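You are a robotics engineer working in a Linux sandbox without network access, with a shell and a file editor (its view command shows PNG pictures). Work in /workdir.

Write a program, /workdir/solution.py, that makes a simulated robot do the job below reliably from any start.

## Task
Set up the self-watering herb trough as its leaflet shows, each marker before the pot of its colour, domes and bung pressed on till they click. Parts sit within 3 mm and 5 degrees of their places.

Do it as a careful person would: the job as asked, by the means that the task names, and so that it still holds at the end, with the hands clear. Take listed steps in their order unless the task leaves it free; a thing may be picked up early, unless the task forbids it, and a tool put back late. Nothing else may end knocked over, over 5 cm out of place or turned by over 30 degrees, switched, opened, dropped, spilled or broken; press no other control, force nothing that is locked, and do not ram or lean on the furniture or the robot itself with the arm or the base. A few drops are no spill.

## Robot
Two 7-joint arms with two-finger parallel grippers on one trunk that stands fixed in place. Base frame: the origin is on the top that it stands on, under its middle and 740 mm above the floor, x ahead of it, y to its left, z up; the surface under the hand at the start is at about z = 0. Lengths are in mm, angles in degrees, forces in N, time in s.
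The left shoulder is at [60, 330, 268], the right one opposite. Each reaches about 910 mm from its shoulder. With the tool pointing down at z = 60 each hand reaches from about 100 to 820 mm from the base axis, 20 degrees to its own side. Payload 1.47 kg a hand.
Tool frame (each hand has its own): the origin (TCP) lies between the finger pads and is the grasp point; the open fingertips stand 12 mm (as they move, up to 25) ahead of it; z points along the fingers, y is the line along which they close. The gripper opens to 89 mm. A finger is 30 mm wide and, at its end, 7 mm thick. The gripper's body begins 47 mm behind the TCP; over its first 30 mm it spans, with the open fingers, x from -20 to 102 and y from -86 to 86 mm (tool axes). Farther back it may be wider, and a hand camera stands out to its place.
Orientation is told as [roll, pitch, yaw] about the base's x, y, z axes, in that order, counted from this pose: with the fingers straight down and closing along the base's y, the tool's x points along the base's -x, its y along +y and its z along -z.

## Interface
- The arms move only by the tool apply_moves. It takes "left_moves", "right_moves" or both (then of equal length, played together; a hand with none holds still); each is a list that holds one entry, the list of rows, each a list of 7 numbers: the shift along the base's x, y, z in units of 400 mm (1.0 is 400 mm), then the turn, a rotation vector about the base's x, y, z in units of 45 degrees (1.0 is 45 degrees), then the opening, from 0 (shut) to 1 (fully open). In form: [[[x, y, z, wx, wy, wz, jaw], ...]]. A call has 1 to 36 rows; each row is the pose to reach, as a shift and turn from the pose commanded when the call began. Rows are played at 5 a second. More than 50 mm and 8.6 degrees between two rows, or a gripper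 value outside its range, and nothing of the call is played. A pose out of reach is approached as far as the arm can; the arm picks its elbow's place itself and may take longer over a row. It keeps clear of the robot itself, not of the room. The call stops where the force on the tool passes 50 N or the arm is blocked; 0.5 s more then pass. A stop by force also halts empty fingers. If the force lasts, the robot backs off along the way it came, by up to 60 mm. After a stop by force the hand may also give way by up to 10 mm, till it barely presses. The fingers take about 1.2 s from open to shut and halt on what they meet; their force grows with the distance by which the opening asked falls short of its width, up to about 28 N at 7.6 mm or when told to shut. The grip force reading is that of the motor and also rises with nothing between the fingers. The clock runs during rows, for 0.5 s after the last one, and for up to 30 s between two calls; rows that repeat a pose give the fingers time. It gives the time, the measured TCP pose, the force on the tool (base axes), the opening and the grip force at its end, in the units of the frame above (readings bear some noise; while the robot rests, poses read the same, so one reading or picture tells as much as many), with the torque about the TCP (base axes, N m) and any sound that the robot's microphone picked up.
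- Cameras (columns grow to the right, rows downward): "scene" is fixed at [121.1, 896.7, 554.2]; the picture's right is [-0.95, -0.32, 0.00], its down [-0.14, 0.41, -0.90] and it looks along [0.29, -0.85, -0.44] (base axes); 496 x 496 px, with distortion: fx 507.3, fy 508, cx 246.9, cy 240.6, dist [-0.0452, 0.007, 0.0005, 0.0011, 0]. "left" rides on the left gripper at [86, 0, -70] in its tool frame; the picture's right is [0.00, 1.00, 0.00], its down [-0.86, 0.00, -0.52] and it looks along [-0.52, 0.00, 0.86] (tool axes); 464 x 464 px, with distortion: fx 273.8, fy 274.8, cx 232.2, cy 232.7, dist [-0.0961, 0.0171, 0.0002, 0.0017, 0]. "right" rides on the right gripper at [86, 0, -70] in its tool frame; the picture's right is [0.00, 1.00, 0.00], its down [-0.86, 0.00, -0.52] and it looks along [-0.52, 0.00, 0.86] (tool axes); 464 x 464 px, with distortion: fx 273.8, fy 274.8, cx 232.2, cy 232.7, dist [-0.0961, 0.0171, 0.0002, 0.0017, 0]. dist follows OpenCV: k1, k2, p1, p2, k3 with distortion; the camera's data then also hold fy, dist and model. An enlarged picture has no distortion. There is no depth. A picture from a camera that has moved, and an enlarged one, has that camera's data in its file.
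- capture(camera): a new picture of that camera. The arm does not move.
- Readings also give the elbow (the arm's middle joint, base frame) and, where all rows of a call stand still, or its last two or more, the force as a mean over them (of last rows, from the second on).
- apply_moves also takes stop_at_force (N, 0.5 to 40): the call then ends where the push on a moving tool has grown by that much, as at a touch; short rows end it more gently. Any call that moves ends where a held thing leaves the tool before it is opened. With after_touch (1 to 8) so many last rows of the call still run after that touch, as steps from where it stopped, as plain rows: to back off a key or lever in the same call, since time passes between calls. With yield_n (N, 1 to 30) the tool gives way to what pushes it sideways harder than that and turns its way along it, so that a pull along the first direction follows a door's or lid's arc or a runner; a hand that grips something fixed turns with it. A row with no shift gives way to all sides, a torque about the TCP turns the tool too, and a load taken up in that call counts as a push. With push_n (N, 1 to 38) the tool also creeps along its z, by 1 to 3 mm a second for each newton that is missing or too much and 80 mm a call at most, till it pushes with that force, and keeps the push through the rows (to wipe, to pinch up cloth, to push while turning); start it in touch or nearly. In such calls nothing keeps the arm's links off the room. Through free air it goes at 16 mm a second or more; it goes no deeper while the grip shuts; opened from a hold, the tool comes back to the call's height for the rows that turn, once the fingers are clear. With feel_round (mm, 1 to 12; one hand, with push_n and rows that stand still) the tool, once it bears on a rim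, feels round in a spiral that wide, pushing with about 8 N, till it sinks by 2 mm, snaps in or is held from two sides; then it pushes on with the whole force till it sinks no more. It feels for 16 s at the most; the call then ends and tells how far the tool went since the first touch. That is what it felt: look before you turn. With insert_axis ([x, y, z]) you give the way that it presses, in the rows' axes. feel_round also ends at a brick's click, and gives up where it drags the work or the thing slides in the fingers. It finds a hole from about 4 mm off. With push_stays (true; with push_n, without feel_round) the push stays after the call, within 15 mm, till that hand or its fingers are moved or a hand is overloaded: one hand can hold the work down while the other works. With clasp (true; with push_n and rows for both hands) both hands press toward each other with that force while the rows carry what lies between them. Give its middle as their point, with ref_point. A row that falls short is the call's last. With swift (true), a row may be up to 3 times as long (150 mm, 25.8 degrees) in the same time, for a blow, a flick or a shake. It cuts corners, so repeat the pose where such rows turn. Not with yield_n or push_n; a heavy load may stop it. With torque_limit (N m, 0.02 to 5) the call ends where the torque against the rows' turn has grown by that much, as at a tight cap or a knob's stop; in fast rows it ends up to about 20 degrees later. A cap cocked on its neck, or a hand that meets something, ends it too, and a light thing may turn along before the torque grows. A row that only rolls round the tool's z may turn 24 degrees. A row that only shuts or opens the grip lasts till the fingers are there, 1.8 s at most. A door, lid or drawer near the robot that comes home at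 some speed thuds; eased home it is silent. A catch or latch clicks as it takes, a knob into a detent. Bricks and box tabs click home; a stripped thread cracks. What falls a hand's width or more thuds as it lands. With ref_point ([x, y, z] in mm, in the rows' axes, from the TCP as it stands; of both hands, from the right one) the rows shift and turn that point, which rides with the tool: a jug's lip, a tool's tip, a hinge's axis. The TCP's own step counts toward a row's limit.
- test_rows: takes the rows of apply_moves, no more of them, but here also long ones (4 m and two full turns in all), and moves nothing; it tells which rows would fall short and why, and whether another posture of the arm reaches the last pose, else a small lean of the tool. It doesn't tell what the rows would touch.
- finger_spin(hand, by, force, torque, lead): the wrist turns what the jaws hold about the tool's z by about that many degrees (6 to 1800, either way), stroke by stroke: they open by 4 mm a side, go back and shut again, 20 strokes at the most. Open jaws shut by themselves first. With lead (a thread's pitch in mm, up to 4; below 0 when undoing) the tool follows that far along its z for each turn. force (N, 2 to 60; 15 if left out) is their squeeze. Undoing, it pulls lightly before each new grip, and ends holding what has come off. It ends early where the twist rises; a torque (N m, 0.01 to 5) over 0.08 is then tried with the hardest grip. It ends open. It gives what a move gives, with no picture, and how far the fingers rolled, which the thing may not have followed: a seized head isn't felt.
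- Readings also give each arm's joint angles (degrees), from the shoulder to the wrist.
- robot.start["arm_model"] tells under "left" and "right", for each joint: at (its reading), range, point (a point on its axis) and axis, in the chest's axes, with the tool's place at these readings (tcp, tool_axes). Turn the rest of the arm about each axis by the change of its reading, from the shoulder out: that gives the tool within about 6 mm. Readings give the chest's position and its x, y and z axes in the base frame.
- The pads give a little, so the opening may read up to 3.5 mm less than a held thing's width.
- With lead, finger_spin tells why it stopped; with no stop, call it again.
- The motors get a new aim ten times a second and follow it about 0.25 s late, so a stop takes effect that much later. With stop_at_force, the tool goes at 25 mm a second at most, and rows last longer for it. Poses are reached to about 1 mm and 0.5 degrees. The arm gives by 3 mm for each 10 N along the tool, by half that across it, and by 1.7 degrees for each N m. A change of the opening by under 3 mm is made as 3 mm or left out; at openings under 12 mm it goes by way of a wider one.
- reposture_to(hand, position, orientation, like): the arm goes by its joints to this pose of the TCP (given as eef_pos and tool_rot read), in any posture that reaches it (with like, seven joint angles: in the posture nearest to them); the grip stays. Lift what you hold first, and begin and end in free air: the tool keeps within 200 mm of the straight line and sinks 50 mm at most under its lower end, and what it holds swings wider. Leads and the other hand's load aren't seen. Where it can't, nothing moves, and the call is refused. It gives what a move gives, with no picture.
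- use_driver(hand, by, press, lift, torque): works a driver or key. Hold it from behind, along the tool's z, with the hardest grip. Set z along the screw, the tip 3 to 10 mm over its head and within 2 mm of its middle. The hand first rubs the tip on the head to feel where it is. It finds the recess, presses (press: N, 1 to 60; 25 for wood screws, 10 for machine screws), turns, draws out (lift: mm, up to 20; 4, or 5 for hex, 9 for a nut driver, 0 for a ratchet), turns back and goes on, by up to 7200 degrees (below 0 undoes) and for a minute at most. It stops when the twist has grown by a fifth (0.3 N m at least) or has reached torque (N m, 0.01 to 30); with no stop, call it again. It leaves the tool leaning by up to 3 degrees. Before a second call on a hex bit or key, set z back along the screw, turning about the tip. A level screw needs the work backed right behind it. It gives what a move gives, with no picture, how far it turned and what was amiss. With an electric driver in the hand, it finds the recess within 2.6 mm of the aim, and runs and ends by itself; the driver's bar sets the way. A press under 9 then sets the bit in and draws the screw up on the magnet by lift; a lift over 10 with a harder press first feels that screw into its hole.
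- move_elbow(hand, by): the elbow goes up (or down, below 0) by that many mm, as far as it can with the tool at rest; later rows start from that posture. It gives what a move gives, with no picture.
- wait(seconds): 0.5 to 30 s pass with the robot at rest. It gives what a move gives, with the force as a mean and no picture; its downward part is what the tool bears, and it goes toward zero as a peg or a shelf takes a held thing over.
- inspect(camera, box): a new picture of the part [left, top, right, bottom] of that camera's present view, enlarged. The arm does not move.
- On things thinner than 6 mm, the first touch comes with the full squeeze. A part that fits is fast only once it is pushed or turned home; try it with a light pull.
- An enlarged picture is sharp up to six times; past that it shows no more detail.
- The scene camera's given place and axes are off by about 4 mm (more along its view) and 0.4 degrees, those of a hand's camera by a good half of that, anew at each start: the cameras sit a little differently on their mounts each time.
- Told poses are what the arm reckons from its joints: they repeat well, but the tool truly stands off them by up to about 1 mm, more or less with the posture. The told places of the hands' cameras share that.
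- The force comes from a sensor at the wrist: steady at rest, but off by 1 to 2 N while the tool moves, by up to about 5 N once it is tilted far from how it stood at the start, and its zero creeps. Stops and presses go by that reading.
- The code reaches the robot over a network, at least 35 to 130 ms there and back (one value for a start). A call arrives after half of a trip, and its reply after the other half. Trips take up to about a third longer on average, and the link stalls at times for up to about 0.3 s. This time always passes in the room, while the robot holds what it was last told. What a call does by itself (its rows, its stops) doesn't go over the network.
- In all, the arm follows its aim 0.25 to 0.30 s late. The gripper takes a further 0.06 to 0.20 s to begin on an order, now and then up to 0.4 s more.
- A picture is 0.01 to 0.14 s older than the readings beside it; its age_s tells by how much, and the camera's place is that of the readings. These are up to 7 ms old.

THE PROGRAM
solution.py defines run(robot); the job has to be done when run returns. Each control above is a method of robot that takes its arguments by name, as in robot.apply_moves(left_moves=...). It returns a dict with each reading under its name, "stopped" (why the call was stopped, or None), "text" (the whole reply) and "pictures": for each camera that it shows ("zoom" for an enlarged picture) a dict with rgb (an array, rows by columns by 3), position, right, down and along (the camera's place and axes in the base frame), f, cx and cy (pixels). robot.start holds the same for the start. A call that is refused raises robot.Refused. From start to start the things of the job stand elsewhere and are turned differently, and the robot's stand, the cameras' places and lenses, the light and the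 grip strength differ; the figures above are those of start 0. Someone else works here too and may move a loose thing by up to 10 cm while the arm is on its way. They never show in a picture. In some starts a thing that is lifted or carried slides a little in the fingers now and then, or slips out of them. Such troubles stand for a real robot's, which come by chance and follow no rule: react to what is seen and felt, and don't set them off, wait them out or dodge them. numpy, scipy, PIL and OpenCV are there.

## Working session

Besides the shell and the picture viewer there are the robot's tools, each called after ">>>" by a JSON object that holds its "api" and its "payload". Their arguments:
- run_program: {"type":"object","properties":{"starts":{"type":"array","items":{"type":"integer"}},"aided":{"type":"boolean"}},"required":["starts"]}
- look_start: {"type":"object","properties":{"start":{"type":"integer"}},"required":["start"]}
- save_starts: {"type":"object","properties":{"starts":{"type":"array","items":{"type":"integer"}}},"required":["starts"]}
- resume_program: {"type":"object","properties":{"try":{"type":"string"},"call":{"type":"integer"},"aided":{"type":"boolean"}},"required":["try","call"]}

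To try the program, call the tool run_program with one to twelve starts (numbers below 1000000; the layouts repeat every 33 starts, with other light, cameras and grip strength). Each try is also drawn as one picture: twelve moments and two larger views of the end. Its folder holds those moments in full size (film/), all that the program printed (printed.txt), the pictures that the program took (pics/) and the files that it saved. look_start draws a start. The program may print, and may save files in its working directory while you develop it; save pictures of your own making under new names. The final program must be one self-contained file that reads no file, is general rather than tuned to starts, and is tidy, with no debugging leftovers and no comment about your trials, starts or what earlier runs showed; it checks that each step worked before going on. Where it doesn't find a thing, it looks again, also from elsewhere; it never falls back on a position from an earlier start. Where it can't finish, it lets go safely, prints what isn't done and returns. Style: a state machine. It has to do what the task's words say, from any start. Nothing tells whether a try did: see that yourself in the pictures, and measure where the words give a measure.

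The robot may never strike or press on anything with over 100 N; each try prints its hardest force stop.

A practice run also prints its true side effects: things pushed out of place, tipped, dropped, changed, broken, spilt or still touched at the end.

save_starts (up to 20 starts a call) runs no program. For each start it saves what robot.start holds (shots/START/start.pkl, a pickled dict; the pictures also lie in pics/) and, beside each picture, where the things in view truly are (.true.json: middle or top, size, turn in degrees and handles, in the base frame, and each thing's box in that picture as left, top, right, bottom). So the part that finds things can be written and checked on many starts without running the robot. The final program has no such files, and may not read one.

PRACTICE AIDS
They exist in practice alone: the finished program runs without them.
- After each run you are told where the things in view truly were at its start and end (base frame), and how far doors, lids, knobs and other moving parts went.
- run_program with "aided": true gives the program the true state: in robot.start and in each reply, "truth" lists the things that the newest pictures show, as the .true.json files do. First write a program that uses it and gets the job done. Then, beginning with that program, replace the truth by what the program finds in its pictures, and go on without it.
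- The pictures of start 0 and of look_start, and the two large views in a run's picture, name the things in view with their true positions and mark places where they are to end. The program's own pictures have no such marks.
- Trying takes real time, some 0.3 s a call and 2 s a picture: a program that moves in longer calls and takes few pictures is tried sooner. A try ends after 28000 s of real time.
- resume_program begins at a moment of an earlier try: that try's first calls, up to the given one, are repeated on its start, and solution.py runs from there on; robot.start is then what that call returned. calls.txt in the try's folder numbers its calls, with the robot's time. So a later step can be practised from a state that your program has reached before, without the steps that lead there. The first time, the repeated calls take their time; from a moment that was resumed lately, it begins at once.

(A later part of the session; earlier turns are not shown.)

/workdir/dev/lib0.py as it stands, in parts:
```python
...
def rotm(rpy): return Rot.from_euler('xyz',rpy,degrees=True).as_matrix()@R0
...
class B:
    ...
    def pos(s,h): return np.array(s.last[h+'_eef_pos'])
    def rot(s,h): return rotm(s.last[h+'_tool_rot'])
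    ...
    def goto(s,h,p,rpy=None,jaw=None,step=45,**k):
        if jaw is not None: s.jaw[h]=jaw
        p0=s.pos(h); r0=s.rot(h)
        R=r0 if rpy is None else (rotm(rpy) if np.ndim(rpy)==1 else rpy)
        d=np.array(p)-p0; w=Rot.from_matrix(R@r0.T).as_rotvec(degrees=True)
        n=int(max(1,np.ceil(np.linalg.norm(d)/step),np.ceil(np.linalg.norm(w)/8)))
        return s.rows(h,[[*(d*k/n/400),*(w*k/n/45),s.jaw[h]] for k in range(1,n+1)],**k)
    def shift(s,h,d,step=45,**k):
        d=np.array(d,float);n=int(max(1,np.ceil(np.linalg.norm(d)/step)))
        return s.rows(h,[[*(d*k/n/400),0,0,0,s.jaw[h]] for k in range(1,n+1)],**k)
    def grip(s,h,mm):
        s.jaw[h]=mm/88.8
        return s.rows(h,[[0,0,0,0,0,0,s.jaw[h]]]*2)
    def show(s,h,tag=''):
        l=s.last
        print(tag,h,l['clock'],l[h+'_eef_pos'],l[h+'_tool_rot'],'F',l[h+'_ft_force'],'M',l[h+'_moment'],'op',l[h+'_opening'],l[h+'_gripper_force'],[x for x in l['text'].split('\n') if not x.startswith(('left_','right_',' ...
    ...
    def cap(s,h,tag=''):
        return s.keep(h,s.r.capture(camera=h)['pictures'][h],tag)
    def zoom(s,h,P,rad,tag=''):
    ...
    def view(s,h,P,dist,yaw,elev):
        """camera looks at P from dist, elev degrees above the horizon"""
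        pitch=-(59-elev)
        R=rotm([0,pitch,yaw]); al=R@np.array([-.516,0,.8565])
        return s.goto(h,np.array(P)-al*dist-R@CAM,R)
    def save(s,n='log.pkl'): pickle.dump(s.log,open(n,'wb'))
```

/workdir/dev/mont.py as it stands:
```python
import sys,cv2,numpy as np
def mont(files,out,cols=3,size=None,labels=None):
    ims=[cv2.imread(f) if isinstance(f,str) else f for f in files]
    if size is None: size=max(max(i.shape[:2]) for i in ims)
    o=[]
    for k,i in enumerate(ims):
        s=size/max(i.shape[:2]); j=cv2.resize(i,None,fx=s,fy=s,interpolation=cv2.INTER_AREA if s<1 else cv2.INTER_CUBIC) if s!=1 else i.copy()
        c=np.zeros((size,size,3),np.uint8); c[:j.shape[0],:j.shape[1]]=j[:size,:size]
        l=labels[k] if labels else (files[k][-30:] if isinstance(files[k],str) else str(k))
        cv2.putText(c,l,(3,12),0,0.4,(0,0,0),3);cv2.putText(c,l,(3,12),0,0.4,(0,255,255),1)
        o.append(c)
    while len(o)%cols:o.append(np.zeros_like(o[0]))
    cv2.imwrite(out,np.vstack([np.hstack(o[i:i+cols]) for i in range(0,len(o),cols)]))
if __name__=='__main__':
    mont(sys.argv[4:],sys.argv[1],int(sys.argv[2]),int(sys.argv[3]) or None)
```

```bash
cd /workdir; python3 - <<'E'
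import pickle,numpy as np,cv2
from scipy.spatial.transform import Rotation as Rot
np.set_printoptions(precision=2,suppress=True,linewidth=200)
R0=np.diag([-1.,1,-1])
L=pickle.load(open('runs/005_start0/log.pkl','rb'))
for l in L[::2]:
    h=l['hand'];d=l['read'];p=l['pic']
    R=Rot.from_euler('xyz',d[h+'_tool_rot'],degrees=True).as_matrix()@R0
    t=R.T@(p['position']-d[h+'_eef_pos']); C=R.T@np.array([p['right'],p['down'],p['along']]).T
    a=np.radians(31); N=np.array([[0,1,0],[-np.cos(a),0,-np.sin(a)],[-np.sin(a),0,np.cos(a)]]).T
    print(h,t,Rot.from_matrix(N.T@C).as_rotvec(degrees=True),p['f'],p['cx'],p['cy'])
ims=[]
for h in ['left','right']:
  for s in range(0,8):
    d=pickle.load(open(f'shots/{s}/start.pkl','rb'))
    g=d['pictures'][h]['rgb'][:,:,::-1]
    c=np.hstack([g[272:332,90:150],g[272:332,315:375]])
    c=cv2.resize(c,None,fx=4,fy=4,interpolation=cv2.INTER_CUBIC); c[::40,:]=(0,0,255); c[:,::40]=(0,0,255)
    ims.append(c)
cv2.imwrite('/tmp/m.png',np.vstack([np.hstack(ims[i:i+4]) for i in range(0,16,4)]))
E
```

```text
right [ 84.42  -0.58 -69.75] [-0.05  0.03  0.02] 273.8 232.2 232.7
right [ 84.78  -0.78 -69.8 ] [-0.1   0.11  0.03] 778.7 41.6 55.0
right [ 84.82  -0.98 -70.12] [-0.11  0.1   0.07] 657.3 -6.5 401.8
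right [ 84.66  -0.13 -69.79] [-0.08  0.09 -0.01] 854.5 400.8 87.9
right [ 84.46  -0.03 -69.99] [-0.05  0.1  -0.02] 583.4 470.8 357.8
right [ 84.99  -1.05 -69.62] [-0.19  0.06  0.1 ] 273.8 232.2 232.7
right [ 84.5   -1.17 -69.33] [-0.22  0.03  0.15] 901.2 245.4 17.9
right [ 84.42  -1.1  -69.43] [-0.25  0.03  0.18] 717.5 -54.8 141.6
right [ 84.61   0.94 -70.13] [-0.1   0.02 -0.06] 787.7 158.9 2.3
right [ 84.7    0.76 -70.09] [-0.1   0.04 -0.11] 678.4 499.3 104.1
right [ 84.31  -0.4  -69.77] [-0.04  0.08  0.04] 1642.4 236.3 233.3
right [ 84.53  -0.26 -69.89] [-0.13  0.03  0.07] 1224.1 240.0 223.8
right [ 85.93  -1.37 -69.81] [-0.18  0.    0.06] 273.8 232.2 232.7
left [ 85.13   0.62 -70.15] [-0.05  0.07  0.03] 1104.7 241.2 230.8
left [ 86.3    0.46 -69.8 ] [-0.1  -0.07  0.01] 273.8 232.2 232.7
left [ 86.3    0.46 -69.8 ] [-0.1  -0.08 -0.  ] 1542.6 563.7 -397.2
```

View /tmp/m.png

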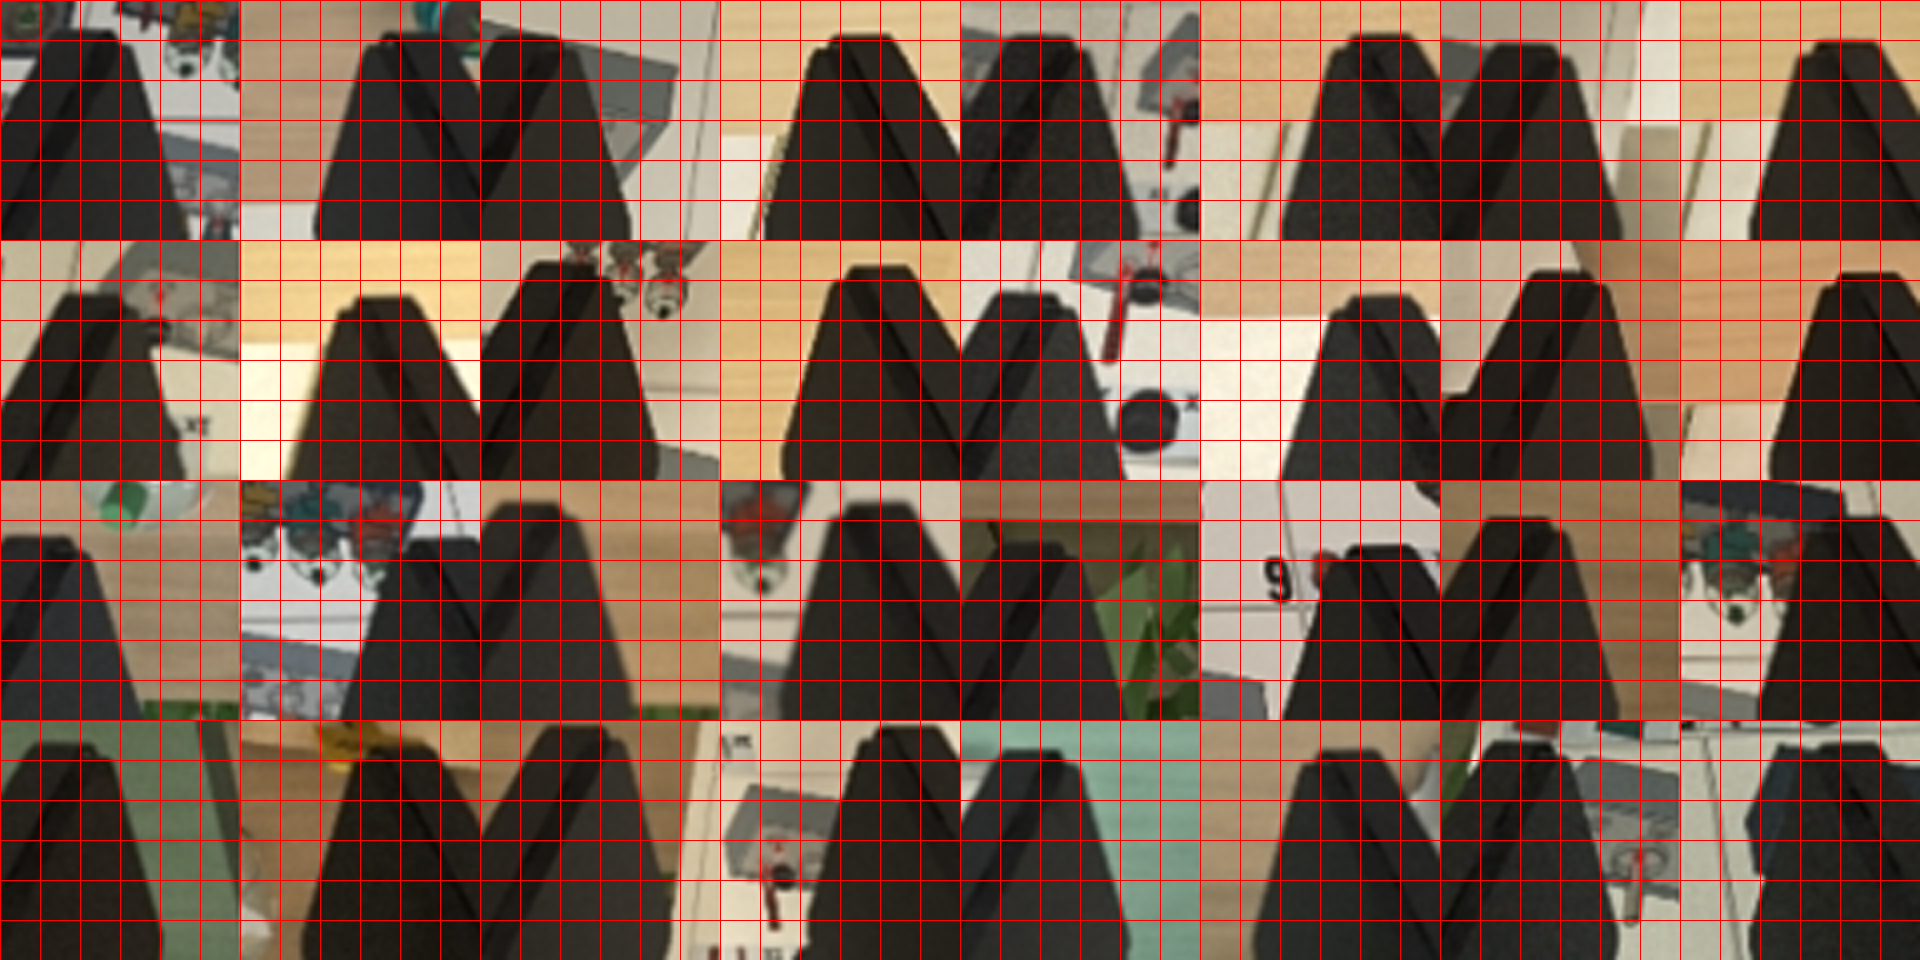

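```bash
cd /workdir; cat > dev/fit0.py <<'E'
import pickle,numpy as np,cv2
from scipy.spatial.transform import Rotation as Rot
from scipy.optimize import least_squares
from scipy.ndimage import map_coordinates
np.set_printoptions(precision=2,suppress=True,linewidth=200)
R0=np.diag([-1.,1,-1])
a=np.radians(31.1); NOM=np.array([[0,1,0],[-np.cos(a),0,-np.sin(a)],[-np.sin(a),0,np.cos(a)]]).T
CAM=np.array([86.,0,-70])
class V:
    def __init__(s,l,mode):
        p=l['pic'];h=l['hand'];d=l['read']; s.p=p; s.hand=h
        s.img=cv2.GaussianBlur(p['rgb'].astype(np.float32),(0,0),0.8)
        s.Rt=Rot.from_euler('xyz',d[h+'_tool_rot'],degrees=True).as_matrix()@R0; s.t=np.array(d[h+'_eef_pos'])
        if mode=='cam':
            s.R=np.array([p['right'],p['down'],p['along']]).T; s.C=np.array(p['position']); s.Rt=s.R@NOM.T; s.t=s.C-s.Rt@CAM
    def cam(s,he):
        return s.t+s.Rt@(CAM+he[:3]), s.Rt@NOM@Rot.from_rotvec(he[3:6],degrees=True).as_matrix()
    def proj(s,P,he):
        C,R=s.cam(he); X=(P-C)@R; x=X[:,:2]/X[:,2:]; p=s.p
        if 'dist' in p:
            k1,k2,p1,p2,k3=p['dist']; r2=(x*x).sum(1); u,v=x.T; g=1+k1*r2+k2*r2*r2
            x=np.c_[u*g+2*p1*u*v+p2*(r2+2*u*u), v*g+p1*(r2+2*v*v)+2*p2*u*v]
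        return x*[p['f'],p.get('fy',p['f'])]+[p['cx'],p['cy']]+PO
PO=0.0
def circle(c,r,n=48,a0=0,a1=360):
    t=np.radians(np.linspace(a0,a1,n,endpoint=False)); P=np.c_[np.cos(t),np.sin(t),0*t]
    return np.array(c)+r*P, np.c_[-np.sin(t),np.cos(t),0*t]
def seg(a,b,n):
    a=np.array(a,float);b=np.array(b,float); t=(np.arange(n)+.5)/n
    return a+t[:,None]*(b-a), np.tile((b-a)/np.linalg.norm(b-a),(n,1))
def rect(c,lx,ly,nx,ny,m=0):
    x,y,z=c; o=[]
    for s in (-1,1): o+=[seg([x-lx/2+m,y+s*ly/2,z],[x+lx/2-m,y+s*ly/2,z],nx),seg([x+s*lx/2,y-ly/2+m,z],[x+s*lx/2,y+ly/2-m,z],ny)]
    return cat(o)
def cat(o): return np.vstack([a for a,b in o]),np.vstack([b for a,b in o])
def place(PT,x,y,yaw,z=0):
    R=Rot.from_euler('z',yaw,degrees=True).as_matrix(); return PT[0]@R.T+[x,y,z],PT[1]@R.T
def edges(v,P,T,he,rng_mm,thr=4):
    u=v.proj(P,he); d=v.proj(P+0.1*T,he)-u; d/=np.linalg.norm(d,axis=1)[:,None]+1e-9; n=np.c_[-d[:,1],d[:,0]]
    C,R=v.cam(he); sc=v.p['f']/np.median((P-C)@R[:,2]); r=max(2,rng_mm*sc)
    t=np.arange(-r-1,r+1.01,0.5); S=u[:,None]+t[None,:,None]*n[:,None]
    I=np.stack([map_coordinates(v.img[...,c],[S[...,1],S[...,0]],order=1,mode='nearest') for c in range(3)],-1)
    G=np.linalg.norm(I[:,2:]-I[:,:-2],axis=2); t=t[1:-1]
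    k=np.argmax(G*np.exp(-.5*(t/r)**2),1); i=np.arange(len(k)); kk=np.clip(k,1,len(t)-2)
    a,b,c=G[i,kk-1],G[i,kk],G[i,kk+1]; off=np.clip(.5*(a-c)/np.minimum(a-2*b+c,-1e-6),-1,1)*.5
    ok=(k==kk)&(b>thr)&(u>r+2).all(1)&(u<462-r).all(1)
    return u+(t[kk]+off)[:,None]*n,n,ok,sc
def fit(views,model,par,free,rngs=(4,3,2,1.2,.8,.6),prior={},verbose=True):
    par=dict(par)
    def he(p,v): return np.array([p.get(v.hand[0]+k,0.) for k in ('hx','hy','hz','ra','rb','rc')])
    for rng in rngs:
        E=[edges(v,*model(par,v,v.cam(he(par,v))[0]),he(par,v),rng) for v in views]
        def res(x,split=False):
            p=dict(par);p.update(zip(free,x)); o=[]
            for v,(e,n,ok,sc) in zip(views,E):
                P=model(p,v,v.cam(he(p,v))[0])[0]; o.append((((v.proj(P,he(p,v))-e)*n).sum(1)/sc)[ok])
            if split: return o
            return np.concatenate(o+[[ (p[k]-m)/s*.2 for k,(m,s) in prior.items()]])
        r=least_squares(res,[par.get(k,0.) for k in free],loss='cauchy',f_scale=rng/4,max_nfev=8)
        par.update(zip(free,r.x))
    if verbose: print('median res',np.array([np.median(np.abs(o)) if len(o) else 0 for o in res(r.x,True)]))
    return par
def draw(v,model,par,s=2):
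    he=np.array([par.get(v.hand[0]+k,0.) for k in ('hx','hy','hz','ra','rb','rc')])
    im=cv2.resize(v.p['rgb'][:,:,::-1],None,fx=s,fy=s,interpolation=cv2.INTER_CUBIC)
    for u in v.proj(model(par,v,v.cam(he)[0])[0],he):
        if np.abs(u).max()<2000: cv2.circle(im,tuple(int(x) for x in ((u+.5)*s-.5)*8),8,(255,0,255),-1,cv2.LINE_AA,3)
    return im
E
cat > dev/fitdeck.py <<'E'
import sys; sys.path.insert(0,'dev')
import fit0
from fit0 import *
from mont import mont
L=pickle.load(open('runs/005_start0/log.pkl','rb'))
def deck(p):
    o=[rect([0,0,p['dz']],p['dl'],p['dw'],30,12,5),circle([p['bx'],p['by'],p['dz']],p['br'],30),circle([p['fx'],p['fy'],p['dz']],p['fr'],20)]
    for k in range(3):
        x=p['cx']+(k-1)*p['pitch']
        o+=[circle([x,p['cy'],p['dz']],p['wr'],20),circle([x,p['cy'],p['cz']],p['cro'],40),circle([x,p['cy'],p['cz']],p['cri'],40),rect([x,p['sy'],p['sz']],p['sl'],p['sw'],6,3,2),rect([x,p['sy'],p['sz']],p['il'],p['iw'],6,2,1)]
    return place(cat(o),p['x'],p['y'],p['yaw'])
def trough(p):
    return place(cat([rect([0,0,p['tz']],p['tl'],p['tw'],40,16,5),rect([0,0,p['tz']],p['til'],p['tiw'],40,16,3),rect([0,0,p['lz']],p['ll'],p['lw'],40,16,3)]),p['tx'],p['ty'],p['tyaw'])
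def model(p,v,C): return cat([deck(p),trough(p)])
par=dict(x=480,y=25,yaw=-90,dz=5,dl=290,dw=104,bx=115,by=-20,br=12.5,fx=115,fy=27,fr=6.5,cx=-27,pitch=78,cy=14,cz=16,wr=7.5,cro=27,cri=24.5,sy=-38,sz=20,sl=22,sw=12,il=13,iw=4,
  tx=341,ty=26,tyaw=-91,tz=53,tl=308,tw=122,til=292,tiw=106,lz=40,ll=276,lw=90)
if __name__=='__main__':
  for mode in ['cam','tool']:
    vs=[V(l,mode) for l in L[:20] if 'dist' not in l['pic']]
    H=['rhx','rhy','rhz','rra','rrb','rrc']
    p=fit(vs,model,par,['x','y','yaw','tx','ty','tyaw']+H,(6,5,4,3))
    p=fit(vs,model,p,[k for k in par if k not in('tz','sz')]+H,(4,3,2,1.5,1,.7,.7))
    print(mode,{k:round(float(v),2) for k,v in p.items()})
    pickle.dump(p,open(f'/tmp/p_{mode}.pkl','wb'))
    if mode=='cam': mont([draw(vs[i],model,p) for i in (0,2,4,6)],'/tmp/m.png',2,800)
E
time python3 dev/fitdeck.py
```

```text
median res [0.36 0.36 0.43 0.34 0.57 0.64 0.53 0.51 1.14 0.85 0.54 0.4  0.52 0.52 0.31 0.28]
median res [0.2  0.11 0.16 0.06 0.15 0.12 0.12 0.12 0.58 0.28 0.17 0.17 0.26 0.15 0.09 0.08]
cam {'x': 480.43, 'y': 25.92, 'yaw': -89.81, 'dz': 8.93, 'dl': 290.11, 'dw': 104.17, 'bx': 116.23, 'by': -21.03, 'br': 12.36, 'fx': 118.2, 'fy': 27.21, 'fr': 6.35, 'cx': -24.1, 'pitch': 78.26, 'cy': 13.49, 'cz': 17.5, 'wr': 7.36, 'cro': 26.13, 'cri': 26.13, 'sy': -39.83, 'sz': 20.0, 'sl': 22.08, 'sw': 12.22, 'il': 12.77, 'iw': 3.79, 'tx': 340.85, 'ty': 26.84, 'tyaw': -90.56, 'tz': 53.0, 'tl': 309.42, 'tw': 122.63, 'til': 293.17, 'tiw': 106.53, 'lz': 40.03, 'll': 278.95, 'lw': 92.31, 'rhx': -3.02, 'rhy': 0.47, 'rhz': 5.49, 'rra': -0.07, 'rrb': -0.14, 'rrc': -0.04}
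median res [0.64 0.48 0.31 0.37 0.68 0.96 0.76 0.69 0.61 0.59 0.69 0.9  0.37 0.34 0.28 0.26]
median res [0.47 0.28 0.1  0.1  0.13 0.16 0.14 0.14 0.26 0.17 0.27 0.41 0.18 0.27 0.2  0.13]
tool {'x': 480.44, 'y': 25.1, 'yaw': -90.21, 'dz': 7.96, 'dl': 296.5, 'dw': 106.71, 'bx': 118.52, 'by': -21.67, 'br': 12.7, 'fx': 120.65, 'fy': 27.71, 'fr': 6.56, 'cx': -24.31, 'pitch': 79.95, 'cy': 14.11, 'cz': 16.91, 'wr': 7.57, 'cro': 26.83, 'cri': 26.83, 'sy': -41.08, 'sz': 20.0, 'sl': 22.56, 'sw': 12.4, 'il': 13.1, 'iw': 3.85, 'tx': 337.76, 'ty': 27.46, 'tyaw': -91.0, 'tz': 53.0, 'tl': 315.22, 'tw': 124.8, 'til': 298.72, 'tiw': 108.37, 'lz': 39.81, 'll': 284.33, 'lw': 93.85, 'rhx': 1.79, 'rhy': 0.58, 'rhz': 2.83, 'rra': -0.49, 'rrb': -0.19, 'rrc': 0.36}
real	1m41.620s
user	1m51.209s
sys	0m0.404s
```

View /tmp/m.png

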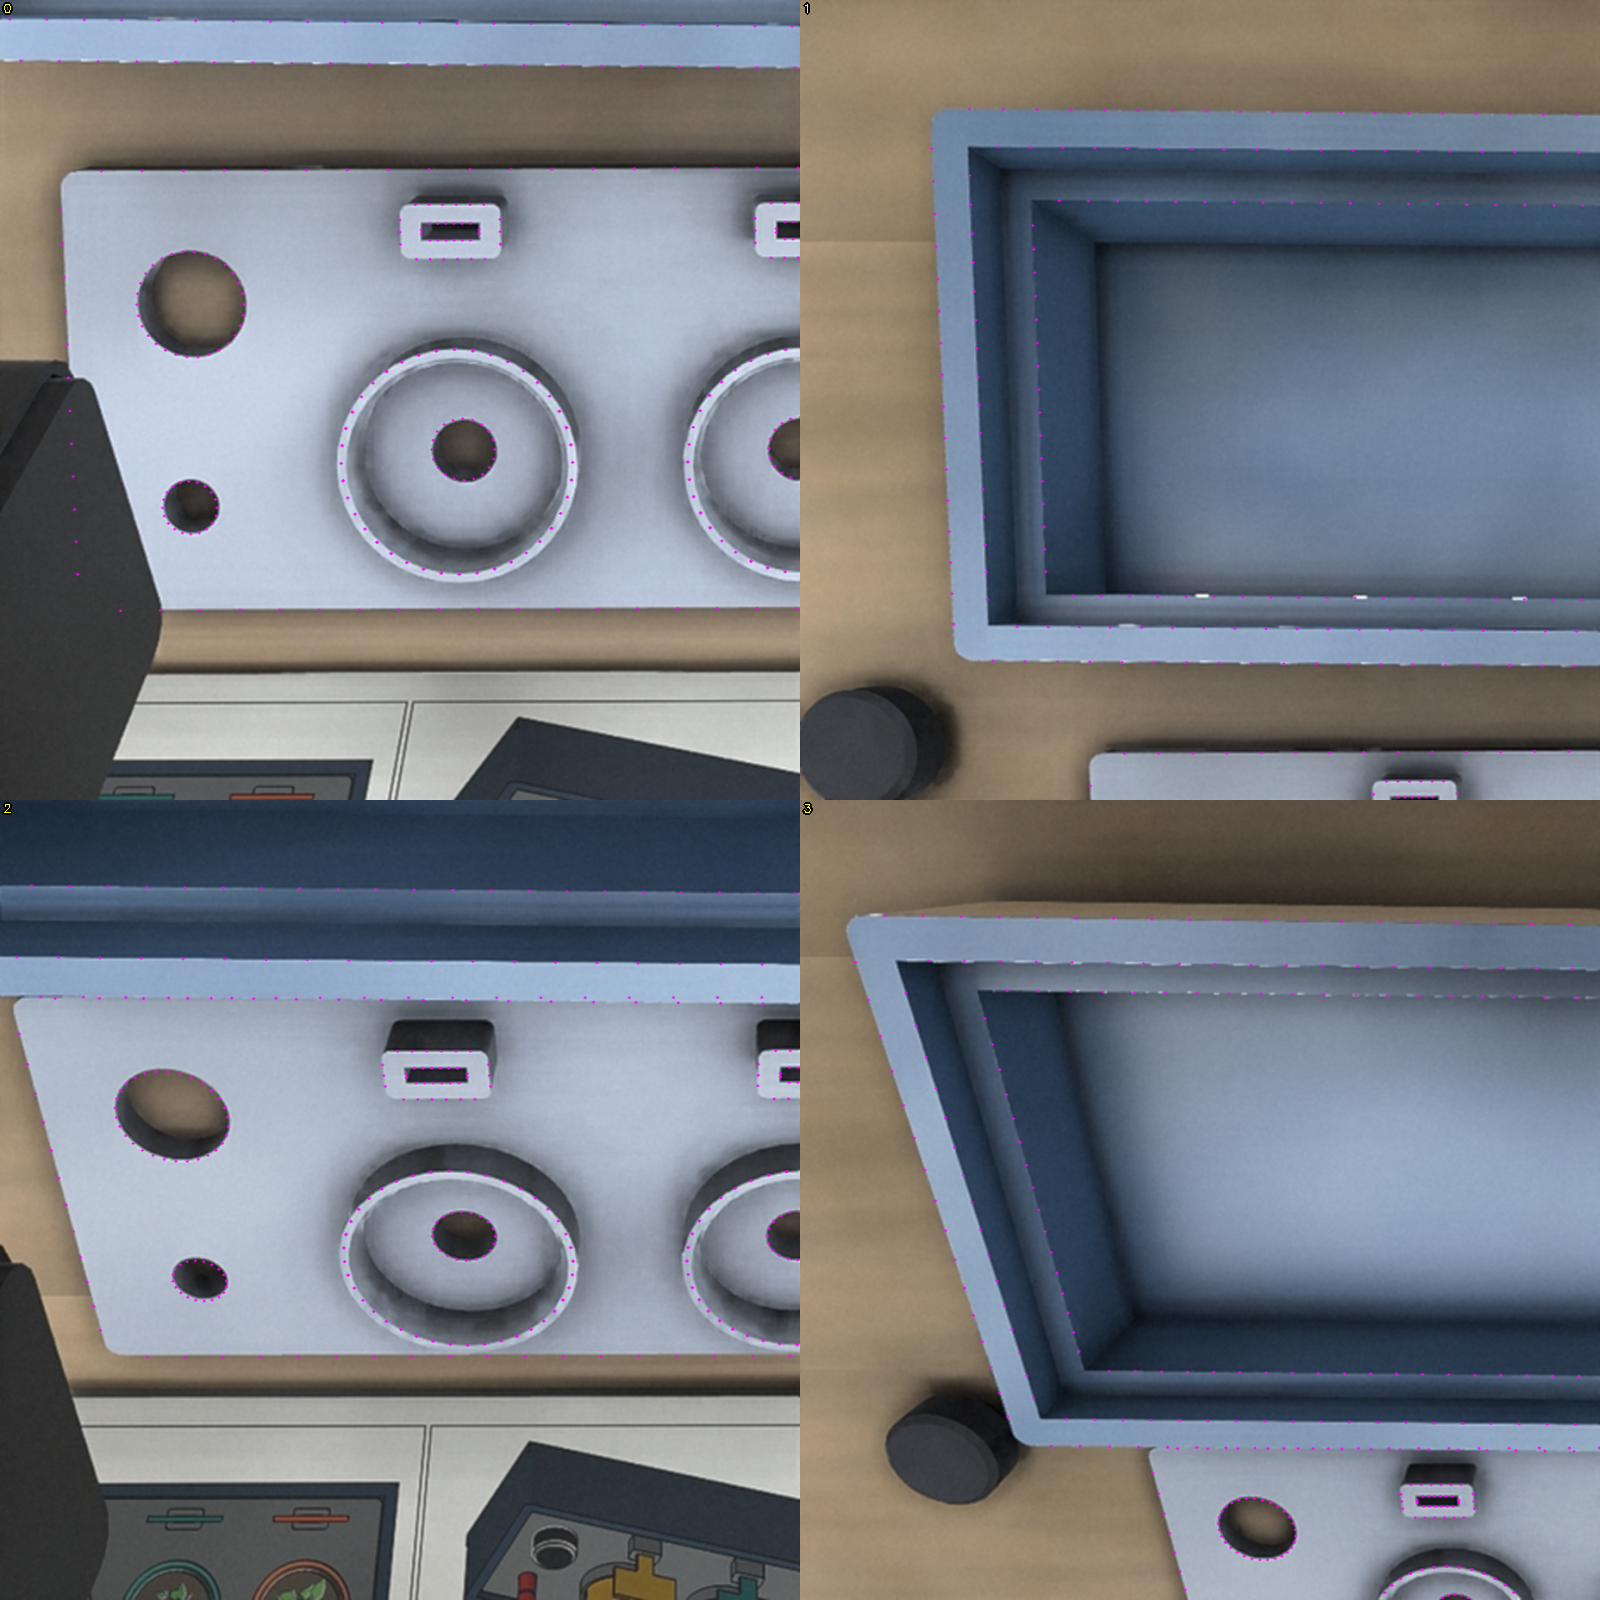

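```bash
cd /workdir
cat > dev/kin.py <<'E'
class Kin:
    def __init__(s,m,chest):
        s.at=np.array(m['at']); s.lim=np.array(m['range']); s.pt=np.array(m['point'])+chest; s.ax=np.array(m['axis']); s.ax/=np.linalg.norm(s.ax,axis=1)[:,None]
        s.tcp=np.array(m['tcp'])+chest; s.R=np.array(m['tool_axes']).T
    def fk(s,q):
        R=np.eye(3);t=np.zeros(3);P=[];A=[]
        for i,Ri in enumerate(Rot.from_rotvec(s.ax*(np.array(q)-s.at)[:,None],degrees=True).as_matrix()):
            P.append(R@s.pt[i]+t);A.append(R@s.ax[i])
            t=t+R@(s.pt[i]-Ri@s.pt[i]);R=R@Ri
        return R@s.tcp+t,R@s.R,np.array(P),np.array(A)
    def ik(s,p,R,q0,w=np.ones(7)):
        q=np.array(q0,float)
        for _ in range(100):
            t,Rt,P,A=s.fk(q); e=np.r_[(p-t)/300,Rot.from_matrix(R@Rt.T).as_rotvec()]
            if np.abs(e).max()<1e-4: return q
            J=np.vstack([np.cross(A,t-P).T/300,A.T])*w
            d=w*(J.T@np.linalg.solve(J@J.T+1e-5*np.eye(6),e)); q+=np.degrees(d*min(1,.3/np.abs(d).max()))
        return None
E
cat dev/lib0.py dev/kin.py > /tmp/k.py; cat >> /tmp/k.py <<'E'
d=pickle.load(open('shots/0/start.pkl','rb'))
for h in ['left','right']:
    k=Kin(d['arm_model'][h],np.array(d['chest position']))
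    for q in ([0]*7,[30,0,0,90,0,90,20]):
        t,R,P,A=k.fk(q); print(h,q,t,R.T.ravel()); 
        if q[0]==0: print(np.c_[P,A])
E
python3 /tmp/k.py
```

```text
left [0, 0, 0, 0, 0, 0, 0] [ -40.92  329.85 1150.44] [-1. -0.  0.  0. -1.  0.  0.  0.  1.]
[[  60.    329.9   268.1     0.      0.     -1.  ]
 [  60.    329.9   268.1    -0.      1.      0.  ]
 [  60.08  329.95  561.15   -0.      0.     -1.  ]
 [ 112.54  329.95  561.11   -0.      1.      0.  ]
 [  35.06  329.96  903.64   -0.     -0.     -1.  ]
 [  35.06  329.96  903.64   -0.      1.     -0.  ]
 [ -40.93  329.91 1000.64   -0.     -0.     -1.  ]]
left [30, 0, 0, 90, 0, 90, 20] [467.95  94.35 391.79] [ 0.98 -0.17 -0.   -0.17 -0.98 -0.   -0.    0.   -1.  ]
right [0, 0, 0, 0, 0, 0, 0] [ -41.01 -330.28 1150.4 ] [-1. -0.  0.  0. -1. -0.  0. -0.  1.]
[[  60.   -330.1   268.1     0.      0.      1.  ]
 [  60.   -330.1   268.1    -0.      1.      0.  ]
 [  60.04 -330.09  561.15    0.      0.      1.  ]
 [ 112.52 -330.07  561.12   -0.      1.      0.  ]
 [  35.   -330.18  903.63    0.     -0.      1.  ]
 [  35.   -330.18  903.63   -0.      1.      0.  ]
 [ -40.98 -330.21 1000.6     0.     -0.      1.  ]]
right [30, 0, 0, 90, 0, 90, 20] [467.98 -94.68 391.86] [ 0.98  0.17 -0.    0.17 -0.98 -0.   -0.    0.   -1.  ]
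```

```bash
cd /workdir; cat > /tmp/main.py <<'E'
def run(robot):
    b=B(robot)
    K={h:Kin(robot.start['arm_model'][h],np.array(robot.start['chest position'])) for h in ('left','right')}
    def rep(h,p,rpy,seed,w=np.array([1,1,0,1,0,1,1.])):
        q=K[h].ik(np.array(p,float),rotm(rpy),seed,w)
        try:
            b.last=robot.reposture_to(hand=h,position=list(map(float,p)),orientation=list(map(float,rpy)),like=[float(x) for x in (q if q is not None else seed)])
            b.show(h,'rep'); print('   want',q,'got',b.last[h+'_joint angles'],b.last[h+'_elbow'])
        except robot.Refused as e: print('refused',p,rpy,q,e)
    def test(h,p,rpy):
        d=np.array(p)-b.pos(h); w=Rot.from_matrix(rotm(rpy)@b.rot(h).T).as_rotvec(degrees=True)
        print('test',p,rpy,robot.test_rows(**{h+'_moves':[[[*map(float,d/400),*map(float,w/45),1]]]})['text'])
    rep('left',[380,400,330],[0,0,-90],[0,0,0,110,0,70,-90])
    rep('right',[400,-330,300],[0,0,180],[0,0,0,110,0,70,0])
    for yaw in (180,90):
        for r in (120,150,180,210,240):
            test('right',[60+r,-330,40],[0,0,yaw])
    for z in (60,140,220):
        for r in (700,730,760): test('right',[60+r,-330,z],[0,0,180])
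    h='right'
    for p,y in [([330,-330,220],180),([330,-100,220],180),([300,100,220],180),([300,100,220],100),([400,-330,220],60),([400,-330,220],20),([400,-330,220],150),([400,-330,220],270),([400,-330,220],330),([400,-330,220],200),([250,-560,220],180),([260,-330,220],180),([220,-330,220],180),([180,-330,220],180),([350,-330,250],180)]:
        b.goto(h,p,[0,0,y]); b.show(h); print('    ',b.last[h+'_joint angles'],b.last[h+'_elbow'])
    for r in (160,120):
        rep(h,[60+r,-330,200],[0,0,180],[0,-10,0,130,150,-50,150],np.ones(7))
        for rr in (r,100): test(h,[60+rr,-330,30],[0,0,180])
    rep(h,[380,-330,300],[0,0,180],[0,0,0,110,0,70,0])
    b.goto(h,[350,-100,200],[0,0,180])
    b.view('left',[350,-100,250],330,-90,0); b.show('left')
    b.cap('left','grip side'); b.zoom('left',[350,-100,260],110,'side')
    b.goto(h,[350,-100,200],[0,0,90]); 
    for o in (88.8,60,30,14,3):
        b.grip(h,o); b.show(h); b.zoom('left',[350,-100,240],90,f'open{o}'); b.cap(h,f'own{o}')
    b.cap('left','grip front')
    # settling and small steps
    b.goto(h,[350,-200,200],[0,0,120]); b.show(h)
    for i in range(3): b.last=robot.wait(seconds=0.5); b.show(h,'wait')
    for d in ([.3,0,0],[.3,0,0],[.3,0,0],[-.3,0,0],[-.3,0,0],[-.3,0,0],[0,1,0],[0,-1,0],[0,0,1],[0,0,-1],[0,0,-30],[0,0,30]):
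        b.shift(h,d); b.show(h,str(d))
    b.save()
E
cat dev/lib0.py dev/kin.py /tmp/main.py > solution.py
```

```text
(no output)
```

>>> {"api": "run_program", "payload": {"starts": [0]}}

```text
start 0: the program ran to its end; ended at 79 s after 80 calls; force stops 0; side effects: none; picture: runs/006_start0/film.png
truly, at the start (base frame, mm): stoneware trough middle [341.0, 26.0, 27.0], turned -91.0 degrees; trough deck middle [480.0, 25.0, 10.0], turned -90.0 degrees; wick stick middle [181.0, 304.0, 39.0], turned -82.0 degrees; basil seedling pot middle [440.0, 335.0, 38.0], turned 117.0 degrees; basil marker middle [202.0, -347.0, 29.0], turned -78.0 degrees; wick stick middle [188.0, 254.0, 39.0], turned -82.0 degrees; mint seedling pot middle [567.0, 421.0, 38.0], turned -94.0 degrees; mint marker middle [170.0, -190.0, 29.0], turned -78.0 degrees; wick stick middle [195.0, 205.0, 39.0], turned -82.0 degrees; thyme seedling pot middle [193.0, 14.0, 38.0], turned 31.0 degrees; thyme marker middle [186.0, -268.0, 29.0], turned -78.0 degrees; level float middle [202.0, 155.0, 48.0], turned -82.0 degrees; seedling dome middle [339.0, -506.0, 32.0], turned -49.0 degrees; seedling dome middle [289.0, -384.0, 32.0], turned 27.0 degrees; seedling dome middle [568.0, -304.0, 32.0], turned -156.0 degrees; filler bung middle [425.0, -175.0, 11.0], turned -22.0 degrees
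truly, at the end (base frame, mm): stoneware trough middle [341.0, 26.0, 27.0], turned -91.0 degrees; trough deck middle [480.0, 25.0, 10.0], turned -90.0 degrees; wick stick middle [181.0, 304.0, 39.0], turned -82.0 degrees; basil seedling pot middle [440.0, 335.0, 38.0], turned 117.0 degrees; basil marker middle [202.0, -347.0, 29.0], turned -78.0 degrees; wick stick middle [188.0, 254.0, 39.0], turned -82.0 degrees; mint seedling pot middle [567.0, 421.0, 38.0], turned -94.0 degrees; mint marker middle [170.0, -190.0, 29.0], turned -78.0 degrees; wick stick middle [195.0, 205.0, 39.0], turned -82.0 degrees; thyme seedling pot middle [193.0, 14.0, 38.0], turned 31.0 degrees; thyme marker middle [186.0, -268.0, 29.0], turned -78.0 degrees; level float middle [202.0, 155.0, 48.0], turned -82.0 degrees; seedling dome middle [339.0, -506.0, 32.0], turned -49.0 degrees; seedling dome middle [289.0, -384.0, 32.0], turned 27.0 degrees; seedling dome middle [568.0, -304.0, 32.0], turned -156.0 degrees; filler bung middle [425.0, -175.0, 11.0], turned -22.0 degrees
, 287.6] [-0.3, -58.8, -89.6] F [0.4, 0.1, 0.3] M [0.04, 0.05, -0.04] op 88.8 0.0 []
 right 57.5 [349.8, -99.5, 200.1] [0.0, 0.0, 89.9] F [-0.4, 0.1, 0.5] M [-0.02, -0.07, 0.0] op 88.8 0.0 []
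 right 59.4 [349.8, -99.5, 200.1] [0.0, 0.0, 90.0] F [-0.5, 0.0, 0.5] M [0.0, -0.08, 0.0] op 60.0 0.1 []
 right 61.2 [349.8, -99.5, 200.1] [0.0, 0.0, 90.0] F [-0.5, 0.2, 0.3] M [-0.03, -0.08, 0.0] op 30.0 0.0 []
 right 62.7 [349.8, -99.5, 200.1] [0.0, 0.0, 90.0] F [-0.4, 0.3, 0.5] M [-0.04, -0.08, 0.0] op 14.0 0.1 []
 right 64.2 [349.8, -99.5, 200.1] [0.0, 0.0, 90.0] F [-0.3, 0.4, 0.1] M [-0.05, -0.06, 0.0] op 4.0 0.0 []
 right 65.8 [349.3, -200.2, 199.4] [-0.3, -0.2, 119.8] F [0.1, 0.2, 0.2] M [-0.03, 0.02, 0.0] op 4.0 0.0 []
wait right 66.9 [349.5, -199.8, 199.5] [-0.2, -0.1, 119.6] F [0.2, 0.2, 0.3] M [-0.03, 0.03, 0.0] op 4.0 0.0 []
wait right 68.0 [349.5, -199.8, 199.5] [-0.2, -0.1, 119.6] F [0.1, 0.1, 0.5] M [-0.01, 0.01, 0.0] op 4.0 0.0 []
wait right 69.0 [349.5, -199.8, 199.5] [-0.2, -0.1, 119.6] F [-0.2, 0.1, 0.2] M [0.0, -0.03, 0.0] op 4.0 0.1 []
[0.3, 0, 0] right 69.8 [349.5, -199.8, 199.5] [-0.2, -0.1, 119.6] F [0.1, 0.3, 0.3] M [-0.04, 0.01, 0.0] op 4.0 0.0 []
[0.3, 0, 0] right 70.6 [350.9, -200.5, 199.6] [-0.2, -0.1, 119.6] F [-0.1, 0.7, 0.2] M [-0.1, -0.02, 0.0] op 4.0 0.1 []
[0.3, 0, 0] right 71.4 [350.8, -200.5, 199.6] [-0.2, -0.1, 119.6] F [0.0, 0.7, 0.1] M [-0.1, -0.01, 0.01] op 4.0 0.1 []
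[-0.3, 0, 0] right 72.2 [350.8, -200.5, 199.6] [-0.2, -0.1, 119.6] F [0.0, 0.5, 0.1] M [-0.07, -0.01, 0.0] op 4.0 0.1 []
[-0.3, 0, 0] right 73.0 [350.8, -200.5, 199.6] [-0.2, -0.1, 119.6] F [0.0, 0.4, 0.1] M [-0.06, -0.01, 0.0] op 4.0 0.1 []
[-0.3, 0, 0] right 73.8 [349.6, -199.8, 199.5] [-0.2, -0.1, 119.6] F [0.2, 0.7, 0.1] M [-0.1, 0.03, 0.0] op 4.0 0.1 []
[0, 1, 0] right 74.6 [349.7, -199.9, 199.5] [-0.2, -0.1, 119.6] F [-0.2, 0.8, 0.2] M [-0.12, -0.02, 0.0] op 4.0 0.0 []
[0, -1, 0] right 75.4 [349.7, -199.9, 199.5] [-0.2, -0.1, 119.6] F [-0.1, 0.7, -0.2] M [-0.1, -0.02, 0.0] op 4.0 0.0 []
[0, 0, 1] right 76.2 [349.8, -199.9, 200.6] [-0.2, -0.1, 119.6] F [0.1, 0.5, -0.5] M [-0.07, 0.01, 0.0] op 4.0 0.0 []
[0, 0, -1] right 77.0 [349.4, -200.1, 199.3] [-0.2, -0.1, 119.6] F [-0.4, 0.2, -0.2] M [-0.03, -0.06, 0.0] op 4.0 0.0 []
[0, 0, -30] right 77.8 [349.1, -200.0, 169.7] [-0.1, -0.2, 119.5] F [-0.4, 0.0, -0.2] M [0.01, -0.05, 0.0] op 4.0 0.0 []
[0, 0, 30] right 78.6 [349.8, -201.2, 199.7] [-0.3, -0.1, 119.6] F [0.1, -0.2, -0.1] M [0.04, -0.01, 0.0] op 4.0 0.2 []
```

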